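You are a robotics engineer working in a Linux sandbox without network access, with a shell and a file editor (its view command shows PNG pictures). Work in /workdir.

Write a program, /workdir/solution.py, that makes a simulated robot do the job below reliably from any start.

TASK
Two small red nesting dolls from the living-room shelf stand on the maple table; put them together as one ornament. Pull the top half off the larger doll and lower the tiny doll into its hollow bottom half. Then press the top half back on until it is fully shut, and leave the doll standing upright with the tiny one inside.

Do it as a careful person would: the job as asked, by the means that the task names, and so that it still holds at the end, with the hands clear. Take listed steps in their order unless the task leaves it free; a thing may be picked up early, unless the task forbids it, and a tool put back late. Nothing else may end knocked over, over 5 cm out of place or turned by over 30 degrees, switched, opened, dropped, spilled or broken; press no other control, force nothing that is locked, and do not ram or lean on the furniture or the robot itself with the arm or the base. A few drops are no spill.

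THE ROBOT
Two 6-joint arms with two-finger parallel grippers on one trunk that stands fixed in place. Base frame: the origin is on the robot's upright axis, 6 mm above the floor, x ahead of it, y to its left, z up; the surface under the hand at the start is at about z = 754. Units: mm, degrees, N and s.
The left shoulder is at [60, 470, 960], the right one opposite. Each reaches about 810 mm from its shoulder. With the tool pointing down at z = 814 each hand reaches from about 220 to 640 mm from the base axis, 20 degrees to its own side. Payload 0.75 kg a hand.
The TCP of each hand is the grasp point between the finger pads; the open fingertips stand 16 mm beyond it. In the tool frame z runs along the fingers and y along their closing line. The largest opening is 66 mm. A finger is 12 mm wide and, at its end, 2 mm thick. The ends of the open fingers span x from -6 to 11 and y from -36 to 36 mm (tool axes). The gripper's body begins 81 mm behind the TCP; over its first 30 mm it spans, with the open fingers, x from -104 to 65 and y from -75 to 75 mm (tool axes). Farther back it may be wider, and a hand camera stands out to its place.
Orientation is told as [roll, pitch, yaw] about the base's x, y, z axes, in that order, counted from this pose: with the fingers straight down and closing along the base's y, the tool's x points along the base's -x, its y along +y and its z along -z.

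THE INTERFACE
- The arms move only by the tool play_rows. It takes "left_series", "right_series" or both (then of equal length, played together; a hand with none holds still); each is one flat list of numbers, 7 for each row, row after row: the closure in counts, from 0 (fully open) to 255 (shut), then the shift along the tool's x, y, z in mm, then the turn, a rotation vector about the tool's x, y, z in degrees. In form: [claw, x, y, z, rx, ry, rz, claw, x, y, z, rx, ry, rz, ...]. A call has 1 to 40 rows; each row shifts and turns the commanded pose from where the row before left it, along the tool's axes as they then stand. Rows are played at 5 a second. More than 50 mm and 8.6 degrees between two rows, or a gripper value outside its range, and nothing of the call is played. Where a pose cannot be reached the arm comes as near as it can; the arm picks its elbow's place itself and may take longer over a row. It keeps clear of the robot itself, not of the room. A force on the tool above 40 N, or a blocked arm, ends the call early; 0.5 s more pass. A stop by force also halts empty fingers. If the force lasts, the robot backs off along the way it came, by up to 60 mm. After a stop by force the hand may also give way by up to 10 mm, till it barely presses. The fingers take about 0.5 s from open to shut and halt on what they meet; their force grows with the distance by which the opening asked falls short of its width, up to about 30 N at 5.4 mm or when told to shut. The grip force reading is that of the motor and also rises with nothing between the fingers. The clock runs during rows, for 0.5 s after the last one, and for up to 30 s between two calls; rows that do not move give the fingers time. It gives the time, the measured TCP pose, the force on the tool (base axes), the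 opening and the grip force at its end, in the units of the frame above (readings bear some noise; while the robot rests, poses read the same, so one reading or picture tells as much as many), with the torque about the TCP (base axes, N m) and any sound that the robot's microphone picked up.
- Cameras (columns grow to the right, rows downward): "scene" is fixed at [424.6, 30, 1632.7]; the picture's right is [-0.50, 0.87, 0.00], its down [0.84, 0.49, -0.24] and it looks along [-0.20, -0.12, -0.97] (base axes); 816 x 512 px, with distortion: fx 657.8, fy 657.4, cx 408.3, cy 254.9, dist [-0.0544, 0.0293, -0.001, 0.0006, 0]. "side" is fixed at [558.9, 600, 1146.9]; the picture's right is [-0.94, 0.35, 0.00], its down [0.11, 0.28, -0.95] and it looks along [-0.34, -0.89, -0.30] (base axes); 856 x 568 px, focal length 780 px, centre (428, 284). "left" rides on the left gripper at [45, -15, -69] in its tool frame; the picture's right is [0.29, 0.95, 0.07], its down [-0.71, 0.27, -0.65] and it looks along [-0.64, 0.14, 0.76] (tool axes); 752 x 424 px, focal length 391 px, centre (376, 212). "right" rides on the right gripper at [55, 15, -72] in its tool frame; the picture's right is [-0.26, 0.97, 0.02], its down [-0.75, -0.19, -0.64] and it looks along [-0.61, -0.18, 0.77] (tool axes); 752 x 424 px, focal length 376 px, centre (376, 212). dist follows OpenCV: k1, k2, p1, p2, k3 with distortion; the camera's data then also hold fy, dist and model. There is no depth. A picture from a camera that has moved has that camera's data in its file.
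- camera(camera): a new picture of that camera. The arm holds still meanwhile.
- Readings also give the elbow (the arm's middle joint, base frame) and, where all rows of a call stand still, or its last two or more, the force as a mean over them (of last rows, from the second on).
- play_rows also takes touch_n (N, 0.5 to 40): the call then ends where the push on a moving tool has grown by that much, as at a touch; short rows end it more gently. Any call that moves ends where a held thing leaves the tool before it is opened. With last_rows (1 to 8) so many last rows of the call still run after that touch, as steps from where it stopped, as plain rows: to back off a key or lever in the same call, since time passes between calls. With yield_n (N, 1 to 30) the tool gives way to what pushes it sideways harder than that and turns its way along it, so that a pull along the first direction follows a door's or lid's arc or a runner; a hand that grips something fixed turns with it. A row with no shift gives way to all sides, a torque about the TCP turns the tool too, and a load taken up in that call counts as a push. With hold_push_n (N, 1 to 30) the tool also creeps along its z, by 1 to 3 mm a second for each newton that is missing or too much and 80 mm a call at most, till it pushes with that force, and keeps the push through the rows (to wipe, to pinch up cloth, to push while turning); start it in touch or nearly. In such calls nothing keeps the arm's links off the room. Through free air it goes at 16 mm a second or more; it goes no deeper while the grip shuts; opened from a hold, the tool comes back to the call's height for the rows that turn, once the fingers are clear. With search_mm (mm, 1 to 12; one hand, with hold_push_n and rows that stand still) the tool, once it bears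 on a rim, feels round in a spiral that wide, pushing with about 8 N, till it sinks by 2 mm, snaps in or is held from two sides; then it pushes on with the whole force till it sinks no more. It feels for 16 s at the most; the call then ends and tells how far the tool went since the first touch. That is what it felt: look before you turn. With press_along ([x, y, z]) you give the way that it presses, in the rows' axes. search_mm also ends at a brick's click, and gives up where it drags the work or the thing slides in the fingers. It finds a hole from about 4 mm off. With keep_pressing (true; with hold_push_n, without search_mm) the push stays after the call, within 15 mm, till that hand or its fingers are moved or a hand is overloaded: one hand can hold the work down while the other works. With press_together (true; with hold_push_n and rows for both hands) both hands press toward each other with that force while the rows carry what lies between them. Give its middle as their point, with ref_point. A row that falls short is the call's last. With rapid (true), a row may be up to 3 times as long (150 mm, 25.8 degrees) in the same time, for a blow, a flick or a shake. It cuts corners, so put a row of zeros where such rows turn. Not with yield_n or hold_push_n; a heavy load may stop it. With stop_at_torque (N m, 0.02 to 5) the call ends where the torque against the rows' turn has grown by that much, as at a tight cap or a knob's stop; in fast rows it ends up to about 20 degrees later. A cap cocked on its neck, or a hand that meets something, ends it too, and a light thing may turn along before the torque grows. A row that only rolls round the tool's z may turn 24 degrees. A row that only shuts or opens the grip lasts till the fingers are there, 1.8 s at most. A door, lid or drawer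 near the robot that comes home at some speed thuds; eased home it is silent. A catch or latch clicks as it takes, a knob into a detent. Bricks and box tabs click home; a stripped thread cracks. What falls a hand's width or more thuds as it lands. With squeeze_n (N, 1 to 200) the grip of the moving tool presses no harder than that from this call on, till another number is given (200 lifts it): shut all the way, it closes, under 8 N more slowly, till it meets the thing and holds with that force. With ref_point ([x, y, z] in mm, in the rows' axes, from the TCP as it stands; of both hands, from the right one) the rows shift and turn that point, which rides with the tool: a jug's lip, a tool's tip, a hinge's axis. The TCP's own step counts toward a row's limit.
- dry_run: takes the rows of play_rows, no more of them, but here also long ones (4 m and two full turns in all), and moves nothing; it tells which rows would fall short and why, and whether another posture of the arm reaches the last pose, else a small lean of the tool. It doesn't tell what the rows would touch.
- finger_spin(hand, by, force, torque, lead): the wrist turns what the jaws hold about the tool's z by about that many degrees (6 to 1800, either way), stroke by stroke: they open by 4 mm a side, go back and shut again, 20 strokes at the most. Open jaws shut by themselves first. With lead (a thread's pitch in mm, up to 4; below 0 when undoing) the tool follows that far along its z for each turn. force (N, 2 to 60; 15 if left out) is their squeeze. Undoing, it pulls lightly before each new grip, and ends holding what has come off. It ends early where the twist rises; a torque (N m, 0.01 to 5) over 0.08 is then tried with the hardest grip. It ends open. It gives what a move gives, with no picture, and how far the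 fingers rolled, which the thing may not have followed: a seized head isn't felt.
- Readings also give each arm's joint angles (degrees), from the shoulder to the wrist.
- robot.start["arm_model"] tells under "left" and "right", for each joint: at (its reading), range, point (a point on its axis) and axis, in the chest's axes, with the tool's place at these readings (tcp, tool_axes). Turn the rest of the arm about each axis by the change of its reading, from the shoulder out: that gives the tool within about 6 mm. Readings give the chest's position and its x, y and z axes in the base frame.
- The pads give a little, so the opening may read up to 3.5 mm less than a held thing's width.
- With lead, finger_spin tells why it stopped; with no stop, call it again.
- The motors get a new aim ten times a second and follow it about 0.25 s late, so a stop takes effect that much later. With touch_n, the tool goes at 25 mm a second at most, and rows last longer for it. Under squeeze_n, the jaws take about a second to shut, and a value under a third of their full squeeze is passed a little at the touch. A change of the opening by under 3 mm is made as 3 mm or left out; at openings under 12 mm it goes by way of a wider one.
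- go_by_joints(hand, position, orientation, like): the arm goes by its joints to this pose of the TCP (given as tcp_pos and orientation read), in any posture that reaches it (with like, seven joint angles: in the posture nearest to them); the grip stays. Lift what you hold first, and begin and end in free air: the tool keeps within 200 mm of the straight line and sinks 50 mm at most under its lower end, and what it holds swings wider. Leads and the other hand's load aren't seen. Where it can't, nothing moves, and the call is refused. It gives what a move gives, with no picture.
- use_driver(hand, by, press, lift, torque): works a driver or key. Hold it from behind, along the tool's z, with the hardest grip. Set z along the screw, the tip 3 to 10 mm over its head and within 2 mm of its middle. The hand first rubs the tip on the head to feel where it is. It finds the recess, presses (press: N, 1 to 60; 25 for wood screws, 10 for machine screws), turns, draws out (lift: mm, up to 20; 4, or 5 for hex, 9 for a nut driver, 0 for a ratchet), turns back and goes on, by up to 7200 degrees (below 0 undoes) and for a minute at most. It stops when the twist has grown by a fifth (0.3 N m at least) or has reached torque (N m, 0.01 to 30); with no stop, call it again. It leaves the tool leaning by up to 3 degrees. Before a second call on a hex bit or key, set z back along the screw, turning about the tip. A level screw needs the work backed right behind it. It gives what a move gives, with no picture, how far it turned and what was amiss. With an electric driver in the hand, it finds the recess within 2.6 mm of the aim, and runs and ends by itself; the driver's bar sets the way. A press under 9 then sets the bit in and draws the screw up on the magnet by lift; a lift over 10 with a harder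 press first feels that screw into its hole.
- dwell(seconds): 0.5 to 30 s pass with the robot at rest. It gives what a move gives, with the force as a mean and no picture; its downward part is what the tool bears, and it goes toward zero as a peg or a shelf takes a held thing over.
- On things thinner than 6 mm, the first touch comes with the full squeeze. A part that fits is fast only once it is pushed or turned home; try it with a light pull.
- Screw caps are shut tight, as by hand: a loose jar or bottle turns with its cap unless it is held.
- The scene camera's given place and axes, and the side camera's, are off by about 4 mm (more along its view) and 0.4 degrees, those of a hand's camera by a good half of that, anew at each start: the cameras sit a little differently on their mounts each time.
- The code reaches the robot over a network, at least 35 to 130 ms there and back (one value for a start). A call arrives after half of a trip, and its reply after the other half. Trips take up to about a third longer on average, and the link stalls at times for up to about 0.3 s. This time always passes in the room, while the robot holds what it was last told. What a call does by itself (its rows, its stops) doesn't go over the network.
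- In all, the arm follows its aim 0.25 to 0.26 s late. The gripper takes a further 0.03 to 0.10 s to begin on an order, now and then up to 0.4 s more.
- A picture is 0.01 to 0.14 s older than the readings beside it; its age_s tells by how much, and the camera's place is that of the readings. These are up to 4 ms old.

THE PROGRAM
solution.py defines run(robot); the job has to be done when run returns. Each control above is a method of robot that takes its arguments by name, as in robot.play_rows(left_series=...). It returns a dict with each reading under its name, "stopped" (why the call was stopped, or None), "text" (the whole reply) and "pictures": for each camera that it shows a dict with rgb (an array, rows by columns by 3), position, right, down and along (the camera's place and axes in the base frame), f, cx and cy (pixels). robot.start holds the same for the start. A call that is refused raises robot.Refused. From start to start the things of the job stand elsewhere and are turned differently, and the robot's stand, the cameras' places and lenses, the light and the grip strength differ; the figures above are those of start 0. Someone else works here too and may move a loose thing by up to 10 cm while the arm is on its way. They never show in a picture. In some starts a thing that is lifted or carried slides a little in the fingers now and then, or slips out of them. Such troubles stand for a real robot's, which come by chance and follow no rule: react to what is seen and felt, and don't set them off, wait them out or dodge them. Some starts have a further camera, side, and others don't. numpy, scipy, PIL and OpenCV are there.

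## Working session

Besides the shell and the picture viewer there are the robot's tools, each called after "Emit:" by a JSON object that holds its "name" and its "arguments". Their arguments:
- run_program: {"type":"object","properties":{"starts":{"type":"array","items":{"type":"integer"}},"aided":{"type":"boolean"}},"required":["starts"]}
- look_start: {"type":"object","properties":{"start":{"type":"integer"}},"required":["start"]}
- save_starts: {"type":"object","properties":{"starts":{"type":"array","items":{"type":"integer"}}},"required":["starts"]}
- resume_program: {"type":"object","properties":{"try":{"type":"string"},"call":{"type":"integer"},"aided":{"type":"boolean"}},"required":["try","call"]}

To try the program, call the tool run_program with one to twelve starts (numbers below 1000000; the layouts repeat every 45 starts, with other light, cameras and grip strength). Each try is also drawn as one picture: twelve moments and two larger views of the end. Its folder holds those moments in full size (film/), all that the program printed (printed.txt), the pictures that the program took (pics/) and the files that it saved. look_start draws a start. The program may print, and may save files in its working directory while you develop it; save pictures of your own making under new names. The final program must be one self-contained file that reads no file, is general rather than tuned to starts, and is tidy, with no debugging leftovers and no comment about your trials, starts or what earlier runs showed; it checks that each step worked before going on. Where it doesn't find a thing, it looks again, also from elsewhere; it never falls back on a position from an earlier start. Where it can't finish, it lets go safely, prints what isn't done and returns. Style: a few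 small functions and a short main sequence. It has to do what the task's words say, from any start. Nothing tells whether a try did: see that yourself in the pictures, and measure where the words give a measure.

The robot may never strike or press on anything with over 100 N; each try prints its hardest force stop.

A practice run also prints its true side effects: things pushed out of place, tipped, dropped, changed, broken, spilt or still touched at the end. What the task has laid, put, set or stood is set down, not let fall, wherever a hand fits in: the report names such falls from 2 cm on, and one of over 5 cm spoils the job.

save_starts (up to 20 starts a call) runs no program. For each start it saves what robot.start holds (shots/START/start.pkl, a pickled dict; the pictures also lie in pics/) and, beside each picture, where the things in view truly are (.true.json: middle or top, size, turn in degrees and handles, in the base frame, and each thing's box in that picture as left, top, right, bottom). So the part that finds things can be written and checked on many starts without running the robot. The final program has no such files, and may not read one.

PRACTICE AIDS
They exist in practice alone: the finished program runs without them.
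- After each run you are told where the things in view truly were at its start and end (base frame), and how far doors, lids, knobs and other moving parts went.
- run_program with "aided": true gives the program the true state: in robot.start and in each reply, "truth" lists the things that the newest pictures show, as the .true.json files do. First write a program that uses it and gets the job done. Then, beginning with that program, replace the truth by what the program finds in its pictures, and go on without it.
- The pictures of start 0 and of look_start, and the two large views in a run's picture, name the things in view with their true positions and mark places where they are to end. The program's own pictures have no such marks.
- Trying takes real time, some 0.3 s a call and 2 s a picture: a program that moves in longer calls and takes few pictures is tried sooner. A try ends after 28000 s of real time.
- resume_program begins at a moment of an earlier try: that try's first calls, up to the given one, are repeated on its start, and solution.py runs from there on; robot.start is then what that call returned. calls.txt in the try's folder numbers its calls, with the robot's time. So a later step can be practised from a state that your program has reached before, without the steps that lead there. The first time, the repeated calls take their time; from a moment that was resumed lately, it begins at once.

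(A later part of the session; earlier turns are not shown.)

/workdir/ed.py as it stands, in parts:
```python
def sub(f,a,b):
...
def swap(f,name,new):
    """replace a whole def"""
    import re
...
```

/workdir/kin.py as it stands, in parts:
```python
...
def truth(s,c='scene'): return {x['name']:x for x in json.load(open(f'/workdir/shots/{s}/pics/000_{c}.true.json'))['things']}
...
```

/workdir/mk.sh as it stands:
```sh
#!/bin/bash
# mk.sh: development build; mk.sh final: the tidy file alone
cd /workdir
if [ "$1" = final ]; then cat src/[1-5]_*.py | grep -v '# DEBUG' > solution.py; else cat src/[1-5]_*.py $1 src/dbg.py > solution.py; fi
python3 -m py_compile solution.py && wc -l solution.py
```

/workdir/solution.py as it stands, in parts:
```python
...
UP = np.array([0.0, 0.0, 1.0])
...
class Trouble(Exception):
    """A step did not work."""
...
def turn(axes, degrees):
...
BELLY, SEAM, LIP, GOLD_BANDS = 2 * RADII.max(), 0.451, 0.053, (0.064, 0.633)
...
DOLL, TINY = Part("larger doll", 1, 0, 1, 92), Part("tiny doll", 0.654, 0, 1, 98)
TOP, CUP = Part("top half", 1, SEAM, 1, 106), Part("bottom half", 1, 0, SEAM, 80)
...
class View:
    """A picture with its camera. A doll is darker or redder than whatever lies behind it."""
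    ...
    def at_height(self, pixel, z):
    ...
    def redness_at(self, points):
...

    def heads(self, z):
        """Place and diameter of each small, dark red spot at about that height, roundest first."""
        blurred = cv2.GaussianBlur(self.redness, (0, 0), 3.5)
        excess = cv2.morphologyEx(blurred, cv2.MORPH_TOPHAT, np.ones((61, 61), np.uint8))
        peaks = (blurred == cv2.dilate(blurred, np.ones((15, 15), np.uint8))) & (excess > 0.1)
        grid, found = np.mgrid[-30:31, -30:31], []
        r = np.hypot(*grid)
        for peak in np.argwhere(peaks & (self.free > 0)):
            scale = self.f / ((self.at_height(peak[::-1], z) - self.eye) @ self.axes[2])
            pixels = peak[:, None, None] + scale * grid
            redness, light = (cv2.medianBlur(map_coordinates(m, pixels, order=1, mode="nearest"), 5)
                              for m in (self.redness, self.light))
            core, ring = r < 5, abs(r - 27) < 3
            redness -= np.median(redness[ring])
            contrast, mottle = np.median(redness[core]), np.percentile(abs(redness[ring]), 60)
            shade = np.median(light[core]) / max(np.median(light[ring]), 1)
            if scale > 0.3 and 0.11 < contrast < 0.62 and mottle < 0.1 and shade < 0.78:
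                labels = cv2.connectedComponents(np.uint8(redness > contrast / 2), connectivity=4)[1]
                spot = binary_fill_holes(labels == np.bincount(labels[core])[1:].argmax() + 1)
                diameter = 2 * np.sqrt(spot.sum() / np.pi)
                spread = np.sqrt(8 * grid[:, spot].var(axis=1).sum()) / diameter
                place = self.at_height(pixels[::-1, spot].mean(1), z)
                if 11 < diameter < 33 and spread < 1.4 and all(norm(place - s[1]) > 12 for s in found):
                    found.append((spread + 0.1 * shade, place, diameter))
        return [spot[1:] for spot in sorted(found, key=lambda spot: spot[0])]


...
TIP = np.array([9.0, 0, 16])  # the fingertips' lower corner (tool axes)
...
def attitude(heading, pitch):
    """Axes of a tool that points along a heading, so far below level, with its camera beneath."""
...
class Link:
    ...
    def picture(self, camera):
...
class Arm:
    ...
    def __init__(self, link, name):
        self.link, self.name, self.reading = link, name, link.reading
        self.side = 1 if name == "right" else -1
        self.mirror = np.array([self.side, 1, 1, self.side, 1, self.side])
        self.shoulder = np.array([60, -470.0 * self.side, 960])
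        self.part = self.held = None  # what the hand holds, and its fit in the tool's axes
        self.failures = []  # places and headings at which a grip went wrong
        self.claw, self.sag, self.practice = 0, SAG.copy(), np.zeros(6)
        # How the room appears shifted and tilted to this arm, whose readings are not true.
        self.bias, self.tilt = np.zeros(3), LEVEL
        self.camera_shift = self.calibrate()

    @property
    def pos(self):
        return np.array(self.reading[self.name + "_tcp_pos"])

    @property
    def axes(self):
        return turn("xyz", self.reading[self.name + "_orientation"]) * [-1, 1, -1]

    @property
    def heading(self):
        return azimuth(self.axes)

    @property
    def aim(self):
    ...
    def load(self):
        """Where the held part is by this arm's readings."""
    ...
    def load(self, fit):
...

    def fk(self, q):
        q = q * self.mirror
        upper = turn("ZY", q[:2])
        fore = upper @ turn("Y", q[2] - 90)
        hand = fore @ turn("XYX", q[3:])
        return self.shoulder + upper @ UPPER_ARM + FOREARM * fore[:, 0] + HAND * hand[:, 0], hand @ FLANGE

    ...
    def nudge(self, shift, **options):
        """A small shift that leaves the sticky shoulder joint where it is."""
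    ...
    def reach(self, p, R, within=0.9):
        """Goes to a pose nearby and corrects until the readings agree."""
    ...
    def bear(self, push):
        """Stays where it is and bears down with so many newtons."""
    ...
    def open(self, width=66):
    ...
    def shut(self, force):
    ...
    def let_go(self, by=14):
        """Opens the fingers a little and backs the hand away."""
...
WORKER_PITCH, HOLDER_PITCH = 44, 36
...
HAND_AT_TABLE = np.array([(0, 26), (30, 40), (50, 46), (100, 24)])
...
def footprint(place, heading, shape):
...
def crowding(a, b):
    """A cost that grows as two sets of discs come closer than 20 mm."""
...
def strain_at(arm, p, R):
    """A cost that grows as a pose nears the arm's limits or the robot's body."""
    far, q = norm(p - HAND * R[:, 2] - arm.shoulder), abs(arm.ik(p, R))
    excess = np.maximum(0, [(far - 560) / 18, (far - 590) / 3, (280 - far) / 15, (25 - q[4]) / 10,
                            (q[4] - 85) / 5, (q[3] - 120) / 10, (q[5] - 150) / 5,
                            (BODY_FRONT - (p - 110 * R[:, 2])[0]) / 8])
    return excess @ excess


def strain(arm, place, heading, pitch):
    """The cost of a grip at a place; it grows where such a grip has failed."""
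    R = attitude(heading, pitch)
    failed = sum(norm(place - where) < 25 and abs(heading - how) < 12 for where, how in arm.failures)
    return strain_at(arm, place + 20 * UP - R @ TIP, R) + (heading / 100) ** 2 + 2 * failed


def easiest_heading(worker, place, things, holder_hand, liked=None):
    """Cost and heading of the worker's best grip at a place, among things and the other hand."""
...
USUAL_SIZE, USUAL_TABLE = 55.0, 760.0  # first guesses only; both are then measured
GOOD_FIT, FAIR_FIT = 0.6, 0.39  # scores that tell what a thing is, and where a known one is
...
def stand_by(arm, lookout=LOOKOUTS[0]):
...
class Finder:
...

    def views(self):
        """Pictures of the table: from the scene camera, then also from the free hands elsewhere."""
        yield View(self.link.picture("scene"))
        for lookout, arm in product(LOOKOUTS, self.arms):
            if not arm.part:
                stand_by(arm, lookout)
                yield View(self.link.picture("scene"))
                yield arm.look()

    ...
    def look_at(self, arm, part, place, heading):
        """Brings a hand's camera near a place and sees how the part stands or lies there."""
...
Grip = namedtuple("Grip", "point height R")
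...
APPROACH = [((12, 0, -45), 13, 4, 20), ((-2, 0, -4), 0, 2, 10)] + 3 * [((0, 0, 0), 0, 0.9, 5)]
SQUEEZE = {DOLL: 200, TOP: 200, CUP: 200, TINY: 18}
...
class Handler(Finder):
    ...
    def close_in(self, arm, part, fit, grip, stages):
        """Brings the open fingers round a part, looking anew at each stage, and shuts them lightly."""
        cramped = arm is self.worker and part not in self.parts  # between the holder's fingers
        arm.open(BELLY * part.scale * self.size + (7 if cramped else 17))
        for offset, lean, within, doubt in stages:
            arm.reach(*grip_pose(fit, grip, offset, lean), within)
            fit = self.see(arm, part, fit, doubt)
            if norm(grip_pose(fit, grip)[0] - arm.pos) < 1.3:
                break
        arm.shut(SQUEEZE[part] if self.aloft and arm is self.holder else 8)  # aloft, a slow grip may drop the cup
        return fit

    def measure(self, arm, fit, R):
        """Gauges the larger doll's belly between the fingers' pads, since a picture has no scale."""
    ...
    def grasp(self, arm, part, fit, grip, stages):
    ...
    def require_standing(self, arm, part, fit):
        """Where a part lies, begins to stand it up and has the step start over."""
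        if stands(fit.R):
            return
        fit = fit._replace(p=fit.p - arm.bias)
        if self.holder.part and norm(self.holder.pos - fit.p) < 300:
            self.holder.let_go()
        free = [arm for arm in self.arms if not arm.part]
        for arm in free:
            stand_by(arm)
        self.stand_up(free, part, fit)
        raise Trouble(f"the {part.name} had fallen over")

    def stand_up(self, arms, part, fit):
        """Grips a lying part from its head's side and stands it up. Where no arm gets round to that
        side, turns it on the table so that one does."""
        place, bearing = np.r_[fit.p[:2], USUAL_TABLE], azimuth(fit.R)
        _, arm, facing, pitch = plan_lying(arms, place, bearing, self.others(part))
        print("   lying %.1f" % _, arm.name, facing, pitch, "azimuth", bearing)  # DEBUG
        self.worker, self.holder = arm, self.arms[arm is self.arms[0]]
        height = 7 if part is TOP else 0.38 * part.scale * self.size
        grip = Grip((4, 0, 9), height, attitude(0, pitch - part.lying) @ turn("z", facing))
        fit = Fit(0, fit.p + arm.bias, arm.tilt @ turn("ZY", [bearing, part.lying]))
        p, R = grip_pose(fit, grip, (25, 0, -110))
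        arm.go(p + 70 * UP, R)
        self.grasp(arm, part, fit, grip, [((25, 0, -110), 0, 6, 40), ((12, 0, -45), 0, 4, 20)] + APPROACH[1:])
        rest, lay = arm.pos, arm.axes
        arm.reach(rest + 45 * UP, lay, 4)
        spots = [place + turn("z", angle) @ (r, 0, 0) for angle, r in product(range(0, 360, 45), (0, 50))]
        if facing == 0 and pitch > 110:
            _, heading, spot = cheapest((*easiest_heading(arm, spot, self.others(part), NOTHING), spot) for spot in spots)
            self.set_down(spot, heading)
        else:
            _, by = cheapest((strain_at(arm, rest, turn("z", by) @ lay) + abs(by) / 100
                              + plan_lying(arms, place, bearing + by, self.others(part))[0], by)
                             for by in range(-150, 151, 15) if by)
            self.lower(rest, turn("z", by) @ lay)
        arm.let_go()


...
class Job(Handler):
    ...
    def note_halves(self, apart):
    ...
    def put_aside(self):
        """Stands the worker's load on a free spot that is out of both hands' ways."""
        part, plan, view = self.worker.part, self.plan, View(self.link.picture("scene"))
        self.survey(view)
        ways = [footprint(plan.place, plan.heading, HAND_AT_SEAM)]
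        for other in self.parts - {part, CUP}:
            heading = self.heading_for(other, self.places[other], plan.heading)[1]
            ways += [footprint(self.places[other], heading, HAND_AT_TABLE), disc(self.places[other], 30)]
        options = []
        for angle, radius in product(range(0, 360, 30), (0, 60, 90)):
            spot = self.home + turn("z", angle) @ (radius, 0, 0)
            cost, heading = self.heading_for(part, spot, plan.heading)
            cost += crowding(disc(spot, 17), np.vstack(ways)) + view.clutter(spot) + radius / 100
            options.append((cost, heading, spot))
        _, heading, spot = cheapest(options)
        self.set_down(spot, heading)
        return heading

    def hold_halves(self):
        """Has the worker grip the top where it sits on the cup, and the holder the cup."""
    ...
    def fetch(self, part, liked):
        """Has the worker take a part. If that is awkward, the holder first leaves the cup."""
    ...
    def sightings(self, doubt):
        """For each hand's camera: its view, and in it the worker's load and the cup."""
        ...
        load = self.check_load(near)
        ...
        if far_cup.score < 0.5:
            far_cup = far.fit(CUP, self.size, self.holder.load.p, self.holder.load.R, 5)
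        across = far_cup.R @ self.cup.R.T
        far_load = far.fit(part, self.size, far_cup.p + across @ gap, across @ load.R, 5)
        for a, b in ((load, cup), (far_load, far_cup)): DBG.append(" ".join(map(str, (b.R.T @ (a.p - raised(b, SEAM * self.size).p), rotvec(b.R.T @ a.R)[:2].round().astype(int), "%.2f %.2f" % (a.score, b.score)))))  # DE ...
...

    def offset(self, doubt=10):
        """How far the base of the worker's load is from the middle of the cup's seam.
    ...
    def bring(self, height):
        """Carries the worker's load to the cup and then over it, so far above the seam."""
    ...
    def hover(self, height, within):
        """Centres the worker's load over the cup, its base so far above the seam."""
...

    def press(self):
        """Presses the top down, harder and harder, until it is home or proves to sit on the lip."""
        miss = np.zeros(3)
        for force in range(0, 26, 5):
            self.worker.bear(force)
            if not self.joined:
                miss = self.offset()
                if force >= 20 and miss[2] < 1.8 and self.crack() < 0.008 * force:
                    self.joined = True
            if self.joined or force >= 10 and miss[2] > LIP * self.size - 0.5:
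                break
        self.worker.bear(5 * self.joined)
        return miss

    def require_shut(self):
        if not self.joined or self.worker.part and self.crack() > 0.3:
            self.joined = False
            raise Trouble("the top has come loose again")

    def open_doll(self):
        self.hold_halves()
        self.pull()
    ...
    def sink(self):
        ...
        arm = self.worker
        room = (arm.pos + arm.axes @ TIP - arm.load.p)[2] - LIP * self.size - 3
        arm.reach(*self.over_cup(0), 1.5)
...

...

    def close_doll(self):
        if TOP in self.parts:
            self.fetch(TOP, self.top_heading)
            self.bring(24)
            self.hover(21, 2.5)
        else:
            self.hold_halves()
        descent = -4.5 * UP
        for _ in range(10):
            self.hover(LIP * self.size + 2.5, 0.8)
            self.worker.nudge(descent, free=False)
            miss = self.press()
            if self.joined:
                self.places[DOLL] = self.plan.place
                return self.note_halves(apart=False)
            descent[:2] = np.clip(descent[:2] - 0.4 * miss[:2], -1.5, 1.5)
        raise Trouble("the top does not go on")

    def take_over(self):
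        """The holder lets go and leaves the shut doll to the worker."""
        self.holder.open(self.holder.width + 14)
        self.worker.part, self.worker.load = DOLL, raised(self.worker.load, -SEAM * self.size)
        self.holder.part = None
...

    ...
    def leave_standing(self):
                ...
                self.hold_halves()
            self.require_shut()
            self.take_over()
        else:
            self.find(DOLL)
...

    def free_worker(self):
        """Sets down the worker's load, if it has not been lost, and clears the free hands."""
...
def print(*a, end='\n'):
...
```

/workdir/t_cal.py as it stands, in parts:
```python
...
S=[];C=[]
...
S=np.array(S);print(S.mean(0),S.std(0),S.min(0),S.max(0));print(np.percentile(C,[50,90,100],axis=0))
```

```bash
cd /workdir && rm -rf src_054 && cp -r src src_054 && python3 - <<'EOF'
from ed import *
swap(2,'crack','')
swap(5,'crack','')
swap(5,'require_shut','')
sub(4,'(far - 560) / 18','(far - 550) / 17')
swap(5,'press','''
    def press(self):
        """Presses the top down, harder and harder, until it snaps or proves to sit on the lip."""
        miss = np.zeros(3)
        for force in range(0, 26, 5):
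            self.worker.bear(force)
            if not self.joined:
                miss = self.offset()
            if self.joined or force >= 15 and miss[2] > LIP * self.size - 0.5:
                break
        self.worker.bear(0)
        return miss

    def holds_fast(self):
        """Lifts the top alone a little. Tells whether the cup comes with it."""
        arm = self.worker
        if arm.tip_height < 1.5:
            self.grasp(arm, TOP, arm.load, self.grip_for(arm, TOP, self.plan.heading), APPROACH[2:])
        arm.reach(arm.pos + 7 * UP, arm.axes, 1.5)
        return self.offset()[2] < 2.5
''')
swap(5,'close_doll','''
    def close_doll(self):
        if TOP in self.parts:
            self.fetch(TOP, self.top_heading)
            self.bring(24)
            self.hover(21, 2.5)
            self.hover(7, 2.5)
        else:
            self.hold_halves()
        if not self.aloft:  # the holder only watches, or its fingers would take the worker's push
            self.holder.open(BELLY * self.size + 15)
        descent = -4.5 * UP
        for _ in range(10):
            self.hover(LIP * self.size + 2.5, 0.8)
            self.worker.nudge(descent, free=False)
            miss = self.press()
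            if self.joined or not self.aloft and self.holds_fast():
                self.joined, self.places[DOLL] = True, self.plan.place
                return self.note_halves(apart=False)
            descent[:2] = np.clip(descent[:2] - 0.4 * miss[:2], -1.5, 1.5)
        raise Trouble("the top does not go on")
''')
sub(5,'''            self.require_shut()
            self.take_over()''','''            self.take_over()''')
sub(5,'''        self.require_shut()
        arm.let_go()
''','''        arm.let_go()
''')
sub(5,'''            stand_by(arm)
        self.require_shut()
''','''            stand_by(arm)
        if not self.joined:
            raise Trouble("the top has come loose again")
''')
swap(5,'take','''
    def grip_for(self, arm, part, heading):
        """The grip on a standing part: the holder's below the seam, the worker's above it."""
        if arm is self.holder:
            return Grip(TIP - (0, 0, 0.7), 0.3 * self.size - 10.3 - self.aloft, attitude(heading, HOLDER_PITCH))
        heights = {DOLL: SEAM * self.size + self.above_seam, TOP: 3.5, TINY: 0.47 * TINY.scale * self.size}
        return Grip(TIP + (1, 0, -1), heights[part], attitude(heading, WORKER_PITCH))

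    def take(self, arm, part, place, heading):
        fit, stages = self.look_at(arm, part, place, heading), APPROACH
        self.require_standing(arm, part, fit)
        arm.failures.append((place, heading))
        if not self.sized:
            fit, stages = self.measure(arm, fit, attitude(heading, WORKER_PITCH)), APPROACH[2:]
        self.grasp(arm, part, fit, self.grip_for(arm, part, heading), stages)
        arm.bias, arm.tilt = arm.load.p - place, arm.load.R
        arm.failures.pop()
''')
sub(5,'''        cramped = arm is self.worker and part not in self.parts  # between the holder's fingers''',
'''        cramped = arm is self.worker and norm(self.holder.pos - fit.p) < 45  # by the holder's fingers''')
sub(3,'''    def fk(self, q):''','''    @property
    def tip_height(self):
        """How far the fingertips are above the held part's base."""
        return self.held.R[:, 2] @ (TIP - self.held.p)

    def fk(self, q):''')
sub(5,'''room = (arm.pos + arm.axes @ TIP - arm.load.p)[2] - LIP''','''room = arm.tip_height - LIP''')
sub(5,'''        across = far_cup.R @ self.cup.R.T
''','''        if far_cup.score > GOOD_FIT:
            self.holder.load = far_cup
        across = far_cup.R @ self.cup.R.T
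''')
sub(5,'''            far_cup = far.fit(CUP, self.size, self.holder.load.p, self.holder.load.R, 5)''','''            far_cup = far.fit(CUP, self.size, self.holder.load.p, self.holder.load.R, 8)''')
sub(5,'''        if self.joined:
            self.note_halves(apart=False)
        self.free_worker()''','''        if self.joined:
            self.note_halves(apart=False)
        elif self.holder.part:
            self.holder.shut(SQUEEZE[CUP])
        self.free_worker()''')
sub(5,'''        self.holder.open(self.holder.width + 14)
''','''        self.holder.open(BELLY * self.size + 15)
''')
EOF
./mk.sh; python3 - <<'EOF'
import pickle,numpy as np
import solution as S
L=pickle.load(open('/workdir/runs/054_start41/log.pkl','rb'))
prev=None
for m in L:
    for t in m['truth'] or []:
        if t['name']=='poetry book' and t['centre']!=prev: print(m['n'],t['centre'],t['yaw'],t['size']); prev=t['centre']
EOF
./L 54.41 | grep 'take\|set_down\|plan\|carry'; grep -n 'pic 2[0-9]\|take' runs/054_start41/log.txt | cut -c1-30 | tr '\n' ' '
```

```text
1292 solution.py
2 [623.0, -300.0, 796.0] 35.0 [125.0, 190.0, 18.0]
23 [624.0, -301.0, 796.0] 35.0 [125.0, 190.0, 18.0]
25 [625.0, -302.0, 796.0] 35.0 [125.0, 190.0, 18.0]
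 plan 1.1 right [500.3 -32.0 760.0] 75 -75
 > take right larger doll [500.3 -32.0 760.0] 75
 > take left larger doll [500.3 -32.0 760.0] -75
 > set_down [422.4 -77.0 760.0] 75
 > carry [419.6 -71.9 760.7] 75 48
 > take right tiny doll [499.6 -216.8 760.0] 75
 > carry [510.2 -73.9 760.5] 75 44.8
 > take right top half [416.3 -80.3 760.0] 75
 > carry [510.7 -72.1 759.5] 75 44.8
7: > take right larger doll [5 48: > take left larger doll [5 106:      . pic 20 sec[499, -2 108: > take right tiny doll [  111:      . pic 21 sec[499, -2 115:      . pic 22 sec[499, -2 119:      . pic 23 sec[499, -2 131:      . pic 24 sec[499, -2 143:      . pic 25 sec[499, -2 155:      . pic 26 sec[499, -2 162:      . pic 27 sec[499, -2 172:      . pic 28 sec[499, -2 173:      . pic 29 sec[499, -2 227: > take right top half [41 
```

```bash
cd /workdir && cat > t_obs.py <<'EOF'
import pickle, json, numpy as np, cv2, sys
import solution as S
from solution import *
def obstacles(self, z):
    strong = np.uint8(self.redness > np.median(self.redness[self.light > 80]) + 0.3)
    strong = cv2.morphologyEx(strong, cv2.MORPH_CLOSE, np.ones((31, 31), np.uint8))
    strong = cv2.morphologyEx(strong, cv2.MORPH_OPEN, np.ones((31, 31), np.uint8))
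    return np.array([[*self.at_height(12 * pixel[::-1], z)[:2], 12] for pixel in np.argwhere(strong[::12, ::12])]).reshape(-1,3)
for s in range(45):
    st=pickle.load(open(f'shots/{s}/start.pkl','rb')); v=View(st['pictures']['scene'])
    T={t['name']:t for t in json.load(open(f'shots/{s}/pics/000_scene.true.json'))['things']}
    b=T.get('poetry book'); tb=np.median(v.redness[v.light>80])
    o=obstacles(v,800)
    if b:
        R=turn('z',b['yaw']); g=np.array([np.array(b['centre'])+R@(x*b['size'][0],y*b['size'][1],9) for x in np.linspace(-.45,.45,8) for y in np.linspace(-.45,.45,12)])
        red=v.redness_at(g); d=norm(g[:,None,:2]-o[:,:2],axis=2).min(1,initial=999)
        S._print(s,'%.2f %.2f'%(tb,np.percentile(red,90)-tb),len(o),'%d%%'%(100*(d<15).mean()),end=' | ')
    else: S._print(s,'-',len(o),end=' | ')
EOF
python3 t_obs.py
```

```text
0 - 98 | 1 0.13 0.63 21 34% | 2 0.12 0.65 27 44% | 3 0.28 0.65 22 47% | 4 0.15 0.56 41 36% | 5 0.08 0.75 26 64% | 6 0.04 0.65 78 92% | 7 - 100 | 8 0.28 0.67 19 32% | 9 0.17 0.68 39 58% | 10 0.10 0.60 42 52% | 11 0.25 0.81 44 64% | 12 - 0 | 13 0.23 0.61 80 91% | 14 0.19 0.64 63 96% | 15 0.12 0.60 39 48% | 16 0.11 -0.11 0 0% | 17 0.18 -0.09 0 0% | 18 0.21 0.67 45 39% | 19 0.14 0.62 14 22% | 20 0.11 0.76 86 71% | 21 - 66 | 22 0.11 0.68 56 62% | 23 0.17 0.69 70 63% | 24 0.16 0.64 0 0% | 25 0.12 0.78 0 0% | 26 - 0 | 27 0.14 -0.14 0 0% | 28 0.19 0.68 16 27% | 29 0.10 0.15 9 16% | 30 0.27 -0.27 0 0% | 31 - 73 | 32 0.08 0.87 63 93% | 33 0.15 0.74 41 90% | 34 0.20 0.78 57 76% | 35 0.23 0.55 49 91% | 36 0.22 0.67 76 98% | 37 - 0 | 38 0.14 -0.14 0 0% | 39 0.15 0.58 33 47% | 40 - 48 | 41 0.15 0.75 103 100% | 42 0.16 0.57 23 47% | 43 0.17 0.58 84 82% | 44 0.13 0.84 43 55% | 
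```

```bash
cd /workdir && python3 - <<'EOF'
from ed import *
sub(2,'''    def heads(self, z):''','''    def books(self, z):
        """Discs (x, y, radius) that cover the large red things at about that height."""
        red = np.uint8(self.redness > np.median(self.redness[self.light > self.light.mean()]) + 0.3)
        for operation in (cv2.MORPH_CLOSE, cv2.MORPH_OPEN):
            red = cv2.morphologyEx(red, operation, np.ones((31, 31), np.uint8))
        places = [self.at_height(12 * pixel[::-1], z) for pixel in np.argwhere(red[::12, ::12])]
        return np.reshape([(x, y, 12) for x, y, _ in places], (-1, 3))

    def heads(self, z):''')
sub(3,'''        self.failures = []  # places and headings at which a grip went wrong
''','''        self.failures = []  # places and headings at which a grip went wrong
        self.obstacles = np.zeros((0, 3))  # discs for the hand to keep clear of
''')
swap(4,'strain','''
def strain(arm, place, heading, pitch):
    """The cost of a grip at a place; it grows near obstacles, and where such a grip has failed."""
    R = attitude(heading, pitch)
    failed = sum(norm(place - where) < 25 and abs(heading - how) < 12 for where, how in arm.failures)
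    return (strain_at(arm, place + 20 * UP - R @ TIP, R) + (heading / 100) ** 2 + 2 * failed
            + crowding(footprint(place, heading, HAND_AT_TABLE), arm.obstacles))
''')
sub(5,'''    def views(self):
        """Pictures of the table: from the scene camera, then also from the free hands elsewhere."""
        yield View(self.link.picture("scene"))''','''    def scene(self):
        view = View(self.link.picture("scene"))
        for arm in self.arms:
            arm.obstacles = np.unique(np.r_[arm.obstacles, view.books(USUAL_TABLE + 40)], axis=0)
        return view

    def views(self):
        """Pictures of the table: from the scene camera, then also from the free hands elsewhere."""
        yield self.scene()''')
sub(5,'''                yield View(self.link.picture("scene"))''','''                yield self.scene()''')
sub(5,'''self.plan, View(self.link.picture("scene"))''','''self.plan, self.scene()''')
EOF
./mk.sh; cat > t_obs.py <<'EOF'
import pickle, json, numpy as np, cv2, sys, glob
import solution as S
from solution import *
import kin
for d in sorted(glob.glob('shots/*'),key=lambda d:int(d[6:])):
    s=int(d[6:]); st=kin.load(s); v=View(st['pictures']['scene']); t=kin.truth(s)
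    o=v.books(800)
    S._print(s,*[int(norm(o[:,:2]-t[k]['centre'][:2],axis=1).min(initial=999)) for k in (kin.BOT,kin.TINY)],end=' | ')
EOF
python3 t_obs.py
```

```text
1308 solution.py
0 240 245 | 1 267 316 | 2 292 277 | 3 355 426 | 4 352 259 | 5 309 325 | 6 301 293 | 7 335 296 | 8 290 260 | 9 358 257 | 10 348 309 | 11 292 160 | 12 999 999 | 13 275 250 | 14 278 150 | 15 297 191 | 16 999 999 | 17 999 999 | 18 242 47 | 19 420 327 | 20 216 137 | 21 253 170 | 22 262 306 | 23 259 236 | 24 999 999 | 25 999 999 | 26 999 999 | 27 999 999 | 28 334 354 | 29 407 406 | 30 999 999 | 31 260 200 | 32 270 246 | 33 325 375 | 34 274 208 | 35 289 202 | 36 209 60 | 37 999 999 | 38 999 999 | 39 253 280 | 40 338 326 | 41 218 58 | 42 292 354 | 43 293 200 | 44 282 169 | 45 999 999 | 46 251 299 | 47 309 294 | 48 330 406 | 49 346 254 | 100 367 323 | 101 234 125 | 1000 356 316 | 1001 246 134 | 5000 999 999 | 5001 999 999 | 70001 327 309 | 70002 999 999 | 900001 254 302 | 900002 999 999 | 
```

Emit:
{"name": "run_program", "arguments": {"starts": [42,41,36], "aided": true}}

```text
start 42: the program ran to its end; ended at 237 s after 187 calls; force stops 0; side effects: none; picture: runs/056_start42/film.png
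truly, at the start (base frame, mm): second smallest nesting doll middle [473.0, 44.0, 777.0], turned 70.0 degrees; smallest nesting doll middle [341.0, 25.0, 781.0], turned -109.0 degrees; top of the second smallest nesting doll middle [473.0, 44.0, 802.0], turned 70.0 degrees; tumbler middle [648.0, 382.0, 809.0], turned 144.0 degrees; tea timer middle [725.0, 185.0, 826.0], turned 86.0 degrees; poetry book middle [615.0, -314.0, 796.0], turned 32.0 degrees; travel book middle [615.0, -314.0, 775.0], turned 45.0 degrees; mug middle [666.0, 492.0, 811.0], turned 156.0 degrees
truly, at the end (base frame, mm): second smallest nesting doll middle [476.0, 43.0, 777.0], turned 67.0 degrees; smallest nesting doll middle [476.0, 44.0, 784.0], turned -105.0 degrees; top of the second smallest nesting doll middle [476.0, 43.0, 802.0], turned 67.0 degrees; poetry book middle [615.0, -314.0, 796.0], turned 32.0 degrees; travel book middle [615.0, -314.0, 775.0], turned 45.0 degrees; tumbler middle [648.0, 382.0, 809.0], turned 144.0 degrees
pop 68.9; snap 199.9; Done: the doll stands shut, with the tiny one inside.

start 41: the program ran to its end; ended at 240 s after 189 calls; force stops 0; side effects: none; picture: runs/056_start41/film.png
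truly, at the start (base frame, mm): second smallest nesting doll middle [500.0, -28.0, 776.0], turned 92.0 degrees; smallest nesting doll middle [504.0, -209.0, 780.0], turned -12.0 degrees; top of the second smallest nesting doll middle [500.0, -28.0, 802.0], turned 92.0 degrees; poetry book middle [623.0, -300.0, 796.0], turned 35.0 degrees; travel book middle [623.0, -301.0, 775.0], turned 48.0 degrees
truly, at the end (base frame, mm): second smallest nesting doll middle [499.0, -31.0, 776.0], turned 89.0 degrees; smallest nesting doll middle [499.0, -31.0, 784.0], turned 57.0 degrees; top of the second smallest nesting doll middle [499.0, -31.0, 802.0], turned 90.0 degrees; poetry book middle [623.0, -300.0, 796.0], turned 35.0 degrees; travel book middle [623.0, -301.0, 775.0], turned 48.0 degrees; tumbler middle [670.0, 273.0, 809.0], turned 125.0 degrees; mug middle [679.0, 395.0, 810.0], turned 141.0 degrees
pop 67.5; snap 210.1; Done: the doll stands shut, with the tiny one inside.

start 36: the program ran to its end; ended at 209 s after 174 calls; force stops 0; side effects: none; picture: runs/056_start36/film.png
truly, at the start (base frame, mm): second smallest nesting doll middle [447.0, 138.0, 769.0], turned 101.0 degrees; smallest nesting doll middle [528.0, 13.0, 773.0], turned -7.0 degrees; top of the second smallest nesting doll middle [447.0, 138.0, 794.0], turned 101.0 degrees; tumbler middle [603.0, 444.0, 801.0], turned 57.0 degrees; tea timer middle [673.0, 294.0, 818.0], turned 53.0 degrees; teaspoon middle [688.0, 450.0, 762.0], turned 91.0 degrees; poetry book middle [622.0, -121.0, 788.0], turned 63.0 degrees; travel book middle [622.0, -121.0, 767.0], turned 76.0 degrees; mug middle [622.0, 609.0, 803.0], turned -155.0 degrees; sugar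 bowl lid middle [823.0, 460.0, 831.0], turned 106.0 degrees
truly, at the end (base frame, mm): second smallest nesting doll middle [447.0, 136.0, 769.0], turned 105.0 degrees; smallest nesting doll middle [448.0, 136.0, 777.0], turned 29.0 degrees; top of the second smallest nesting doll middle [447.0, 136.0, 794.0], turned 107.0 degrees; tumbler middle [603.0, 444.0, 801.0], turned 57.0 degrees; poetry book middle [622.0, -121.0, 788.0], turned 63.0 degrees; tea timer middle [673.0, 294.0, 818.0], turned 53.0 degrees; travel book middle [622.0, -121.0, 767.0], turned 76.0 degrees
pop 55.8; snap 178.2; Done: the doll stands shut, with the tiny one inside.
```

```bash
cd /workdir && printf '\nFinder.listen = lambda s, sounds: None\n' > x_deaf.py && ./mk.sh x_deaf.py
```

```text
1310 solution.py
```

Emit:
{"name": "run_program", "arguments": {"starts": [90,91,92,93,94,95], "aided": true}}

```text
start 90: the program ran to its end; ended at 244 s after 208 calls; force stops 10, the hardest at 40 N; side effects: nesting doll was pushed out of place; nesting doll is still touched; picture: runs/057_start90/film.png
truly, at the start (base frame, mm): second smallest nesting doll middle [480.0, -5.0, 769.0], turned 69.0 degrees; smallest nesting doll middle [337.0, -116.0, 774.0], turned 68.0 degrees; top of the second smallest nesting doll middle [480.0, -5.0, 797.0], turned 69.0 degrees; poetry book middle [628.0, -302.0, 787.0], turned 65.0 degrees; travel book middle [628.0, -303.0, 766.0], turned 77.0 degrees; tumbler middle [672.0, 242.0, 800.0], turned 128.0 degrees
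truly, at the end (base frame, mm): second smallest nesting doll middle [444.0, 36.0, 785.0], turned 53.0 degrees; smallest nesting doll middle [444.0, 32.0, 793.0], turned 20.0 degrees; top of the second smallest nesting doll middle [448.0, 30.0, 812.0], turned 52.0 degrees; tumbler middle [672.0, 242.0, 800.0], turned 128.0 degrees; tea timer middle [745.0, 93.0, 817.0], turned 78.0 degrees; poetry book middle [628.0, -302.0, 787.0], turned 65.0 degrees; travel book middle [628.0, -303.0, 766.0], turned 77.0 degrees; teaspoon middle [759.0, 250.0, 761.0], turned 64.0 degrees
 passed its limit at 40 N (the readings are from after the stop) (hand on the other arm); Trouble: stopped in row 5 (left hand): the force on the tool passed its limit at 40 N (the readings are from after the stop) (hand on the other arm); Trouble: stopped in row 4 (left hand): the force on the tool passed its limit at 40 N (the readings are from after the stop) (hand on the other arm); Not done: the top is not shut.

start 91: the program ran to its end; ended at 521 s after 375 calls; force stops 0; side effects: nesting doll was pushed out of place; picture: runs/057_start91/film.png
truly, at the start (base frame, mm): second smallest nesting doll middle [508.0, -58.0, 773.0], turned 72.0 degrees; smallest nesting doll middle [468.0, -21.0, 777.0], turned -59.0 degrees; top of the second smallest nesting doll middle [508.0, -58.0, 798.0], turned 72.0 degrees; poetry book middle [613.0, -391.0, 794.0], turned 46.0 degrees; travel book middle [613.0, -391.0, 773.0], turned 59.0 degrees
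truly, at the end (base frame, mm): second smallest nesting doll middle [447.0, 73.0, 773.0], turned 82.0 degrees; smallest nesting doll middle [447.0, 72.0, 781.0], turned -40.0 degrees; poetry book middle [613.0, -391.0, 794.0], turned 46.0 degrees; travel book middle [613.0, -391.0, 773.0], turned 59.0 degrees; top of the second smallest nesting doll middle [573.0, -57.0, 775.0], turned 80.0 degrees
left the tool; Trouble: the tiny doll is not where it was; Trouble: the tiny doll is not where it was; Trouble: the tiny doll is not where it was; Trouble: the tiny doll is not where it was; Trouble: the tiny doll is not where it was; Trouble: the tiny doll is not where it was; Trouble: the tiny doll is not where it was; Trouble: the tiny doll is not where it was; Not done: the tiny doll is not inside the larger one.

start 92: the program ran to its end; ended at 424 s after 353 calls; force stops 0; side effects: none; picture: runs/057_start92/film.png
truly, at the start (base frame, mm): second smallest nesting doll middle [408.0, 71.0, 772.0], turned 102.0 degrees; smallest nesting doll middle [292.0, -84.0, 777.0], turned 177.0 degrees; top of the second smallest nesting doll middle [408.0, 71.0, 800.0], turned 102.0 degrees; tumbler middle [496.0, 428.0, 804.0], turned 148.0 degrees; tea timer middle [653.0, 300.0, 820.0], turned 82.0 degrees; poetry book middle [551.0, -196.0, 791.0], turned 114.0 degrees; mug middle [589.0, 479.0, 805.0], turned -112.0 degrees; travel book middle [551.0, -196.0, 770.0], turned 127.0 degrees
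truly, at the end (base frame, mm): second smallest nesting doll middle [407.0, 74.0, 772.0], turned 99.0 degrees; smallest nesting doll middle [406.0, 72.0, 781.0], turned 126.0 degrees; top of the second smallest nesting doll middle [407.0, 74.0, 800.0], turned -160.0 degrees; tumbler middle [496.0, 428.0, 804.0], turned 148.0 degrees; poetry book middle [551.0, -196.0, 791.0], turned 114.0 degrees; travel book middle [551.0, -196.0, 770.0], turned 127.0 degrees; tea timer middle [653.0, 300.0, 820.0], turned 82.0 degrees; napkin middle [580.0, -515.0, 759.0], its own corners [[688.0, -609.0, 758.0], [688.0, -603.0, 759.0], [680.0, -605.0, 760.0], [677.0, -608.0, 762.0]], 26% lying open
pop 76.1; snap 219.7; Trouble: neither hand sees the top half at the bottom half; Trouble: stopped in row 5 (right hand): the held thing left the tool; snap 371.6; Done: the doll stands shut, with the tiny one inside.

start 93: the program ran to its end; ended at 260 s after 234 calls; force stops 0; side effects: none; picture: runs/057_start93/film.png
truly, at the start (base frame, mm): second smallest nesting doll middle [439.0, 79.0, 765.0], turned 104.0 degrees; smallest nesting doll middle [330.0, 89.0, 769.0], turned -172.0 degrees; top of the second smallest nesting doll middle [439.0, 79.0, 791.0], turned 104.0 degrees; poetry book middle [624.0, -229.0, 784.0], turned 37.0 degrees; travel book middle [625.0, -230.0, 763.0], turned 50.0 degrees; tumbler middle [527.0, 443.0, 797.0], turned 49.0 degrees; tea timer middle [674.0, 345.0, 814.0], turned 103.0 degrees
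truly, at the end (base frame, mm): second smallest nesting doll middle [439.0, 81.0, 765.0], turned 103.0 degrees; smallest nesting doll middle [437.0, 81.0, 773.0], turned -160.0 degrees; top of the second smallest nesting doll middle [439.0, 81.0, 791.0], turned 102.0 degrees; tumbler middle [527.0, 443.0, 797.0], turned 49.0 degrees; poetry book middle [624.0, -229.0, 784.0], turned 37.0 degrees; travel book middle [625.0, -230.0, 763.0], turned 50.0 degrees; tea timer middle [674.0, 345.0, 814.0], turned 103.0 degrees; mug middle [543.0, 555.0, 799.0], turned -173.0 degrees
pop 71.2; snap 218.5; Done: the doll stands shut, with the tiny one inside.

start 94: the program ran to its end; ended at 491 s after 333 calls; force stops 0; side effects: none; picture: runs/057_start94/film.png
truly, at the start (base frame, mm): second smallest nesting doll middle [442.0, 8.0, 766.0], turned 79.0 degrees; smallest nesting doll middle [458.0, -85.0, 770.0], turned -151.0 degrees; top of the second smallest nesting doll middle [442.0, 8.0, 791.0], turned 79.0 degrees; tea timer middle [671.0, 129.0, 815.0], turned 90.0 degrees; tumbler middle [660.0, 329.0, 798.0], turned 32.0 degrees
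truly, at the end (base frame, mm): second smallest nesting doll middle [444.0, 9.0, 766.0], turned 118.0 degrees; smallest nesting doll middle [443.0, 11.0, 773.0], turned 168.0 degrees; top of the second smallest nesting doll middle [444.0, 9.0, 791.0], turned 120.0 degrees; poetry book middle [620.0, -387.0, 785.0], turned 89.0 degrees; travel book middle [620.0, -387.0, 764.0], turned 102.0 degrees; tumbler middle [660.0, 329.0, 798.0], turned 32.0 degrees; tea timer middle [671.0, 129.0, 815.0], turned 90.0 degrees; mug middle [662.0, 426.0, 800.0], turned -150.0 degrees
pop 60.0; snap 189.4; pop 268.8; snap 283.8; Trouble: the larger doll had fallen over; Trouble: the larger doll had fallen over; Done: the doll stands shut, with the tiny one inside.

start 95: the program ran to its end; ended at 282 s after 235 calls; force stops 0; side effects: none; picture: runs/057_start95/film.png
truly, at the start (base frame, mm): second smallest nesting doll middle [446.0, 92.0, 780.0], turned 103.0 degrees; smallest nesting doll middle [366.0, 51.0, 785.0], turned 51.0 degrees; top of the second smallest nesting doll middle [446.0, 92.0, 808.0], turned 103.0 degrees; tea timer middle [637.0, 326.0, 828.0], turned 46.0 degrees; tumbler middle [628.0, 419.0, 811.0], turned 40.0 degrees; mug middle [581.0, 539.0, 813.0], turned -163.0 degrees; poetry book middle [632.0, -234.0, 798.0], turned 49.0 degrees; travel book middle [632.0, -234.0, 777.0], turned 62.0 degrees; mug middle [497.0, 659.0, 813.0], turned -173.0 degrees; sugar bowl lid middle [790.0, 432.0, 841.0], turned 88.0 degrees; teaspoon middle [709.0, 502.0, 772.0], turned 91.0 degrees; sugar bowl middle [790.0, 432.0, 798.0], turned 88.0 degrees
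truly, at the end (base frame, mm): second smallest nesting doll middle [445.0, 92.0, 780.0], turned 92.0 degrees; smallest nesting doll middle [445.0, 91.0, 789.0], turned 85.0 degrees; top of the second smallest nesting doll middle [445.0, 92.0, 808.0], turned 96.0 degrees; tea timer middle [637.0, 326.0, 828.0], turned 46.0 degrees; poetry book middle [632.0, -234.0, 798.0], turned 49.0 degrees; travel book middle [632.0, -234.0, 777.0], turned 62.0 degrees; tumbler middle [628.0, 419.0, 811.0], turned 40.0 degrees; mug middle [581.0, 539.0, 813.0], turned -163.0 degrees
pop 63.1; snap 64.1; pop 67.2; snap 232.9; Done: the doll stands shut, with the tiny one inside.
```

```bash
cd /workdir && ./L 57.90 | grep -A32 'HEARD snap' | sed 's/sma\[[^]]*\]/sma/' | cut -c1-150; echo ======; ./L 57.92 | grep -A16 'HEARD snap 219' | sed 's/sma\[[^]]*\]/sma/' | cut -c1-150
```

```text
 HEARD snap 197.9
 H [0.9 2.3 0.3] [1 -1] 0.61 0.58 W [-1.4 3.6 1.3] [3 1] 0.61 0.62 = [0.0 0.8 0.2] sec[482,-4,769]/1 sma/1 top[481,-4,797]/1
 H [0.9 2.5 0.3] [0 0] 0.65 0.58 W [-0.7 0.8 1.1] [2 0] 0.64 0.71 = [-0.2 -0.2 0.5] sec[482,-3,769]/1 sma/1 top[482,-3,797]/1
Trouble: the top half has slid in the left hand
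 > recover
 survey
 > set_down [522.4 70.8 760.0] -75
 > carry [539.1 76.9 754.9] -75 48
Trouble: stopped in row 8 (left hand): the force on the tool passed its limit at 40 N (the readings are from after the stop) (hand on the other arm); 
 > recover
 survey
 > set_down [555.3 37.9 760.0] -75
 > carry [572.0 43.9 754.9] -75 48
Trouble: stopped in row 2 (left hand): the force on the tool passed its limit at 40 N (the readings are from after the stop) (hand on the other arm); 
 > recover
 survey
 > set_down [555.3 37.9 760.0] -75
 > carry [572.0 43.9 754.9] -75 48
Trouble: stopped in row 6 (left hand): the force on the tool passed its limit at 40 N (the readings are from after the stop) (hand on the other arm); 
 > recover
 survey
 > set_down [555.3 37.9 760.0] -75
 > carry [572.0 43.9 754.9] -75 48
Trouble: stopped in row 6 (left hand): the force on the tool passed its limit at 40 N (the readings are from after the stop) (hand on the other arm); 
 > recover
 survey [471 13 28]
 > set_down [555.3 37.9 760.0] -75
 > carry [572.0 43.9 754.9] -75 48
Trouble: stopped in row 5 (left hand): the force on the tool passed its limit at 40 N (the readings are from after the stop) (hand on the other arm); 
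 > recover
 survey [467 16 28]
 > set_down [555.3 37.9 760.0] -75
 > carry [572.0 43.9 754.9] -75 48
======
 HEARD snap 219.7
 H [-0.8 -1.9 0.1] [2 0] 0.63 0.69 W [-1.6 -1.5 0.8] [2 2] 0.79 0.69 = [-0.6 -1.1 0.3] sec[408,70,772]/1 sma/1 top[408,69,800]/2
 H [-0.6 -0.9 0.2] [2 0] 0.61 0.64 W [-1.1 -1.2 0.9] [2 2] 0.81 0.71 = [-0.4 -0.8 0.4] sec[408,70,772]/1 sma/1 top[408,69,799]/1
 H [-0.9 -1.6 0.2] [1 -1] 0.62 0.70 W [-1.8 -1.4 0.8] [1 1] 0.80 0.69 = [-0.7 -0.9 0.3] sec[407,69,772]/1 sma/1 top[407,69,799]/1
 H [-1.0 -2.1 0.1] [1 0] 0.63 0.66 W [-2.1 -1.3 1.0] [1 0] 0.77 0.71 = [-0.5 -0.6 0.3] sec[407,69,772]/1 sma/1 top[407,69,800]/1
 light top half -1.2
Trouble: neither hand sees the top half at the bottom half
 > recover
 survey
 > set_down [406.7 -15.6 760.0] 25
 > carry [408.8 -20.3 752.7] 25 48
Trouble: stopped in row 5 (right hand): the held thing left the tool; the commanded pose is now the measured one
 > recover
 > find larger doll
 survey [411 72 26] lar [410 71]
 plan 1.3 left [410.6 71.6 760.0] -70 80
 > take left larger doll [410.6 71.6 760.0] -70
```

```bash
cd /workdir && ./L 57.91 | grep -B14 -A14 'left the tool' | sed 's/top\[[^]]*\]/top/'| cut -c1-150 | head -50
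```

```text
 > find tiny doll
 survey [575 -48 22] [528 -38 15] tin [528 -38] top [575 -47]
 > take right tiny doll [528.4 -38.3 760.0] 65
 light tiny doll -1.6
 took H 51.2 w 16.4 bias [-11.3 -1.7 -5.4]
 > bring 18
 lean [3.2 -1.9 -0.1] 0.59 sec[448,74,774]/3 sma[527,-48,777]/0 top/0
 > carry [453.9 31.3 754.4] 75 43.1
 H [11.8 -50.8 15.5] [-2 -1] 0.81 0.60 W [16.8 -49.8 17.7] [1 -1] 0.90 0.81 = [14.3 -53.1 17.6] sec[448,74,774]/3 sma[462,27,818]/2 top/0
 > hover 8 1.5
 H [-1.3 2.4 14.8] [-1 -1] 0.63 0.59 W [1.4 10.3 9.9] [0 1] 0.79 0.37 = [-0.5 0.1 15.2] sec[448,74,774]/3 sma[447,79,815]/2 top/0
 H [-1.0 2.5 7.2] [0 -1] 0.70 0.60 W [-1.7 4.2 6.6] [2 0] 0.76 0.71 = [-1.7 3.6 7.0] sec[448,74,774]/3 sma[448,78,808]/2 top/0
 H [0.9 -1.3 6.6] [0 -2] 0.77 0.60 W [0.5 -0.0 6.8] [1 -1] 0.77 0.80 = [0.5 -0.1 6.7] sec[448,74,774]/3 sma[450,74,808]/1 top/0
 sink room 12.6 short -0.8
Trouble: stopped in row 5 (right hand): the held thing left the tool; the commanded pose is now the measured one
 > recover
 > find tiny doll
 survey [575 -48 22] top [575 -47]
 survey [575 -48 22] top [575 -47]
 survey [545 -79 22] top [545 -79]
 survey [575 -48 22] top [575 -47]
 survey [536 -116 20] [422 -1 14] tin [421 -1] top [535 -115]
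 > take right tiny doll [421.8 -1.1 760.0] 75
Trouble: the tiny doll is not where it was
 > recover
 > find tiny doll
 survey [575 -48 22] top [575 -47]
 survey [575 -48 22] top [575 -47]
 survey [545 -8 21] top [545 -7]
```

```bash
cd /workdir && ./L 57.91 'sink room' 8; ./L 57.92 'HEARD snap 219' 200 | grep -A12 'light top' | cut -c1-130; ./L 57.94 | grep -A22 'HEARD snap 189' | sed 's/sma\[[^]]*\]/sma/' | cut -c1-150
```

```text
 sink room 12.6 short -0.8
 . pic 42 sec[448,74,774]/3 sma[449,73,787]/1 top[573,-57,775]/0
 . r 183.1 [438.3 74.9 796.7] w 23.6 F [-6 -7 7]
 . r 185.0 [435.9 68.7 810.5] w 22.4 F [-2 -1 0]
Trouble: stopped in row 5 (right hand): the held thing left the tool; the commanded pose is now the measured one
 > recover
 . l 186.0 [439.7 74.9 780.4] w 28.4 F [1 -1 0]
 . pic 43 sec[447,73,775]/3 sma[448,72,782]/3 top[573,-57,775]/0
 light top half -1.2
 . r 264.3 [403.0 61.7 809.6] w 30.1 F [1 0 0]
 . r 265.3 [402.2 62.8 818.2] w 30.1 F [12 14 -10]
 . r 266.3 [401.7 61.6 816.4] w 30.1 F [8 9 -2]
 . pic 75 sec[401,73,779]/0 sma[402,72,788]/0 top[401,73,807]/0
 . pic 76 sec[401,73,779]/0 sma[402,72,788]/0 top[401,73,807]/0
 . fit top half 0.85 [404.5 65.1 794.8] moved [-1.2 1.0 -0.0] tilt [-1.5 -2.5] H 57.7
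 . held [13.2 0.3 17.7] [-0.1 1.6] 30.1
 . fit bottom half 0.32 [400.9 63.1 752.9] moved [0.2 -3.1 -3.3] tilt [-1.1 -0.2] H 57.7
 . fit bottom half 0.78 [419.4 74.1 781.3] moved [-4.0 4.5 6.6] tilt [-7.6 1.5] H 57.7
 . fit top half 0.27 [421.2 75.2 818.7] moved [-2.7 -1.8 -1.1] tilt [-6.0 3.4] H 57.7
Trouble: neither hand sees the top half at the bottom half
 > recover
 HEARD snap 189.4
 H [1.1 -3.8 -0.2] [1 0] 0.57 0.65 W [-1.3 -3.2 0.8] [-3 0] 0.67 0.68 = [-0.2 -1.0 0.1] sec[443,0,766]/2 sma/2 top[442,-1,791]/2
 H [1.0 -2.0 -0.3] [1 1] 0.62 0.66 W [-0.1 0.1 -0.3] [-3 1] 0.78 0.66 = [0.1 0.2 -0.2] sec[443,-1,765]/1 sma/1 top[443,-1,790]/1
 H [1.3 -2.9 -0.1] [0 0] 0.66 0.65 W [-0.5 -0.7 -0.4] [-4 1] 0.76 0.76 = [-0.1 -0.4 -0.1] sec[442,-1,765]/1 sma/1 top[442,-1,791]/1
 H [1.1 -2.8 0.4] [-1 1] 0.60 0.78 W [-0.4 -1.0 -0.5] [-4 1] 0.78 0.77 = [-0.1 -0.9 0.2] sec[442,0,773]/0 sma/0 top[442,0,798]/0
 > stand_up larger doll
 lying 2.6 right 0 126 azimuth -149.0776089229205
 light larger doll -0.7
 HEARD pop 268.8
 > set_down [476.0 13.5 760.0] 5
 > carry [463.4 18.2 751.3] 5 58
 HEARD snap 283.8
Trouble: the larger doll had fallen over
 > recover
 > find larger doll
 survey [508 20 20] [504 -162 15] [539 23 13] lar [507 19]
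 > take right larger doll [507.9 19.5 760.0] 15
 > stand_up larger doll
 lying 18.6 right 0 126 azimuth -157.21222728725897
 light larger doll -0.9
 > set_down [519.2 -1.6 760.0] 10
 > carry [512.8 6.0 765.3] 10 58
Trouble: the larger doll had fallen over
```

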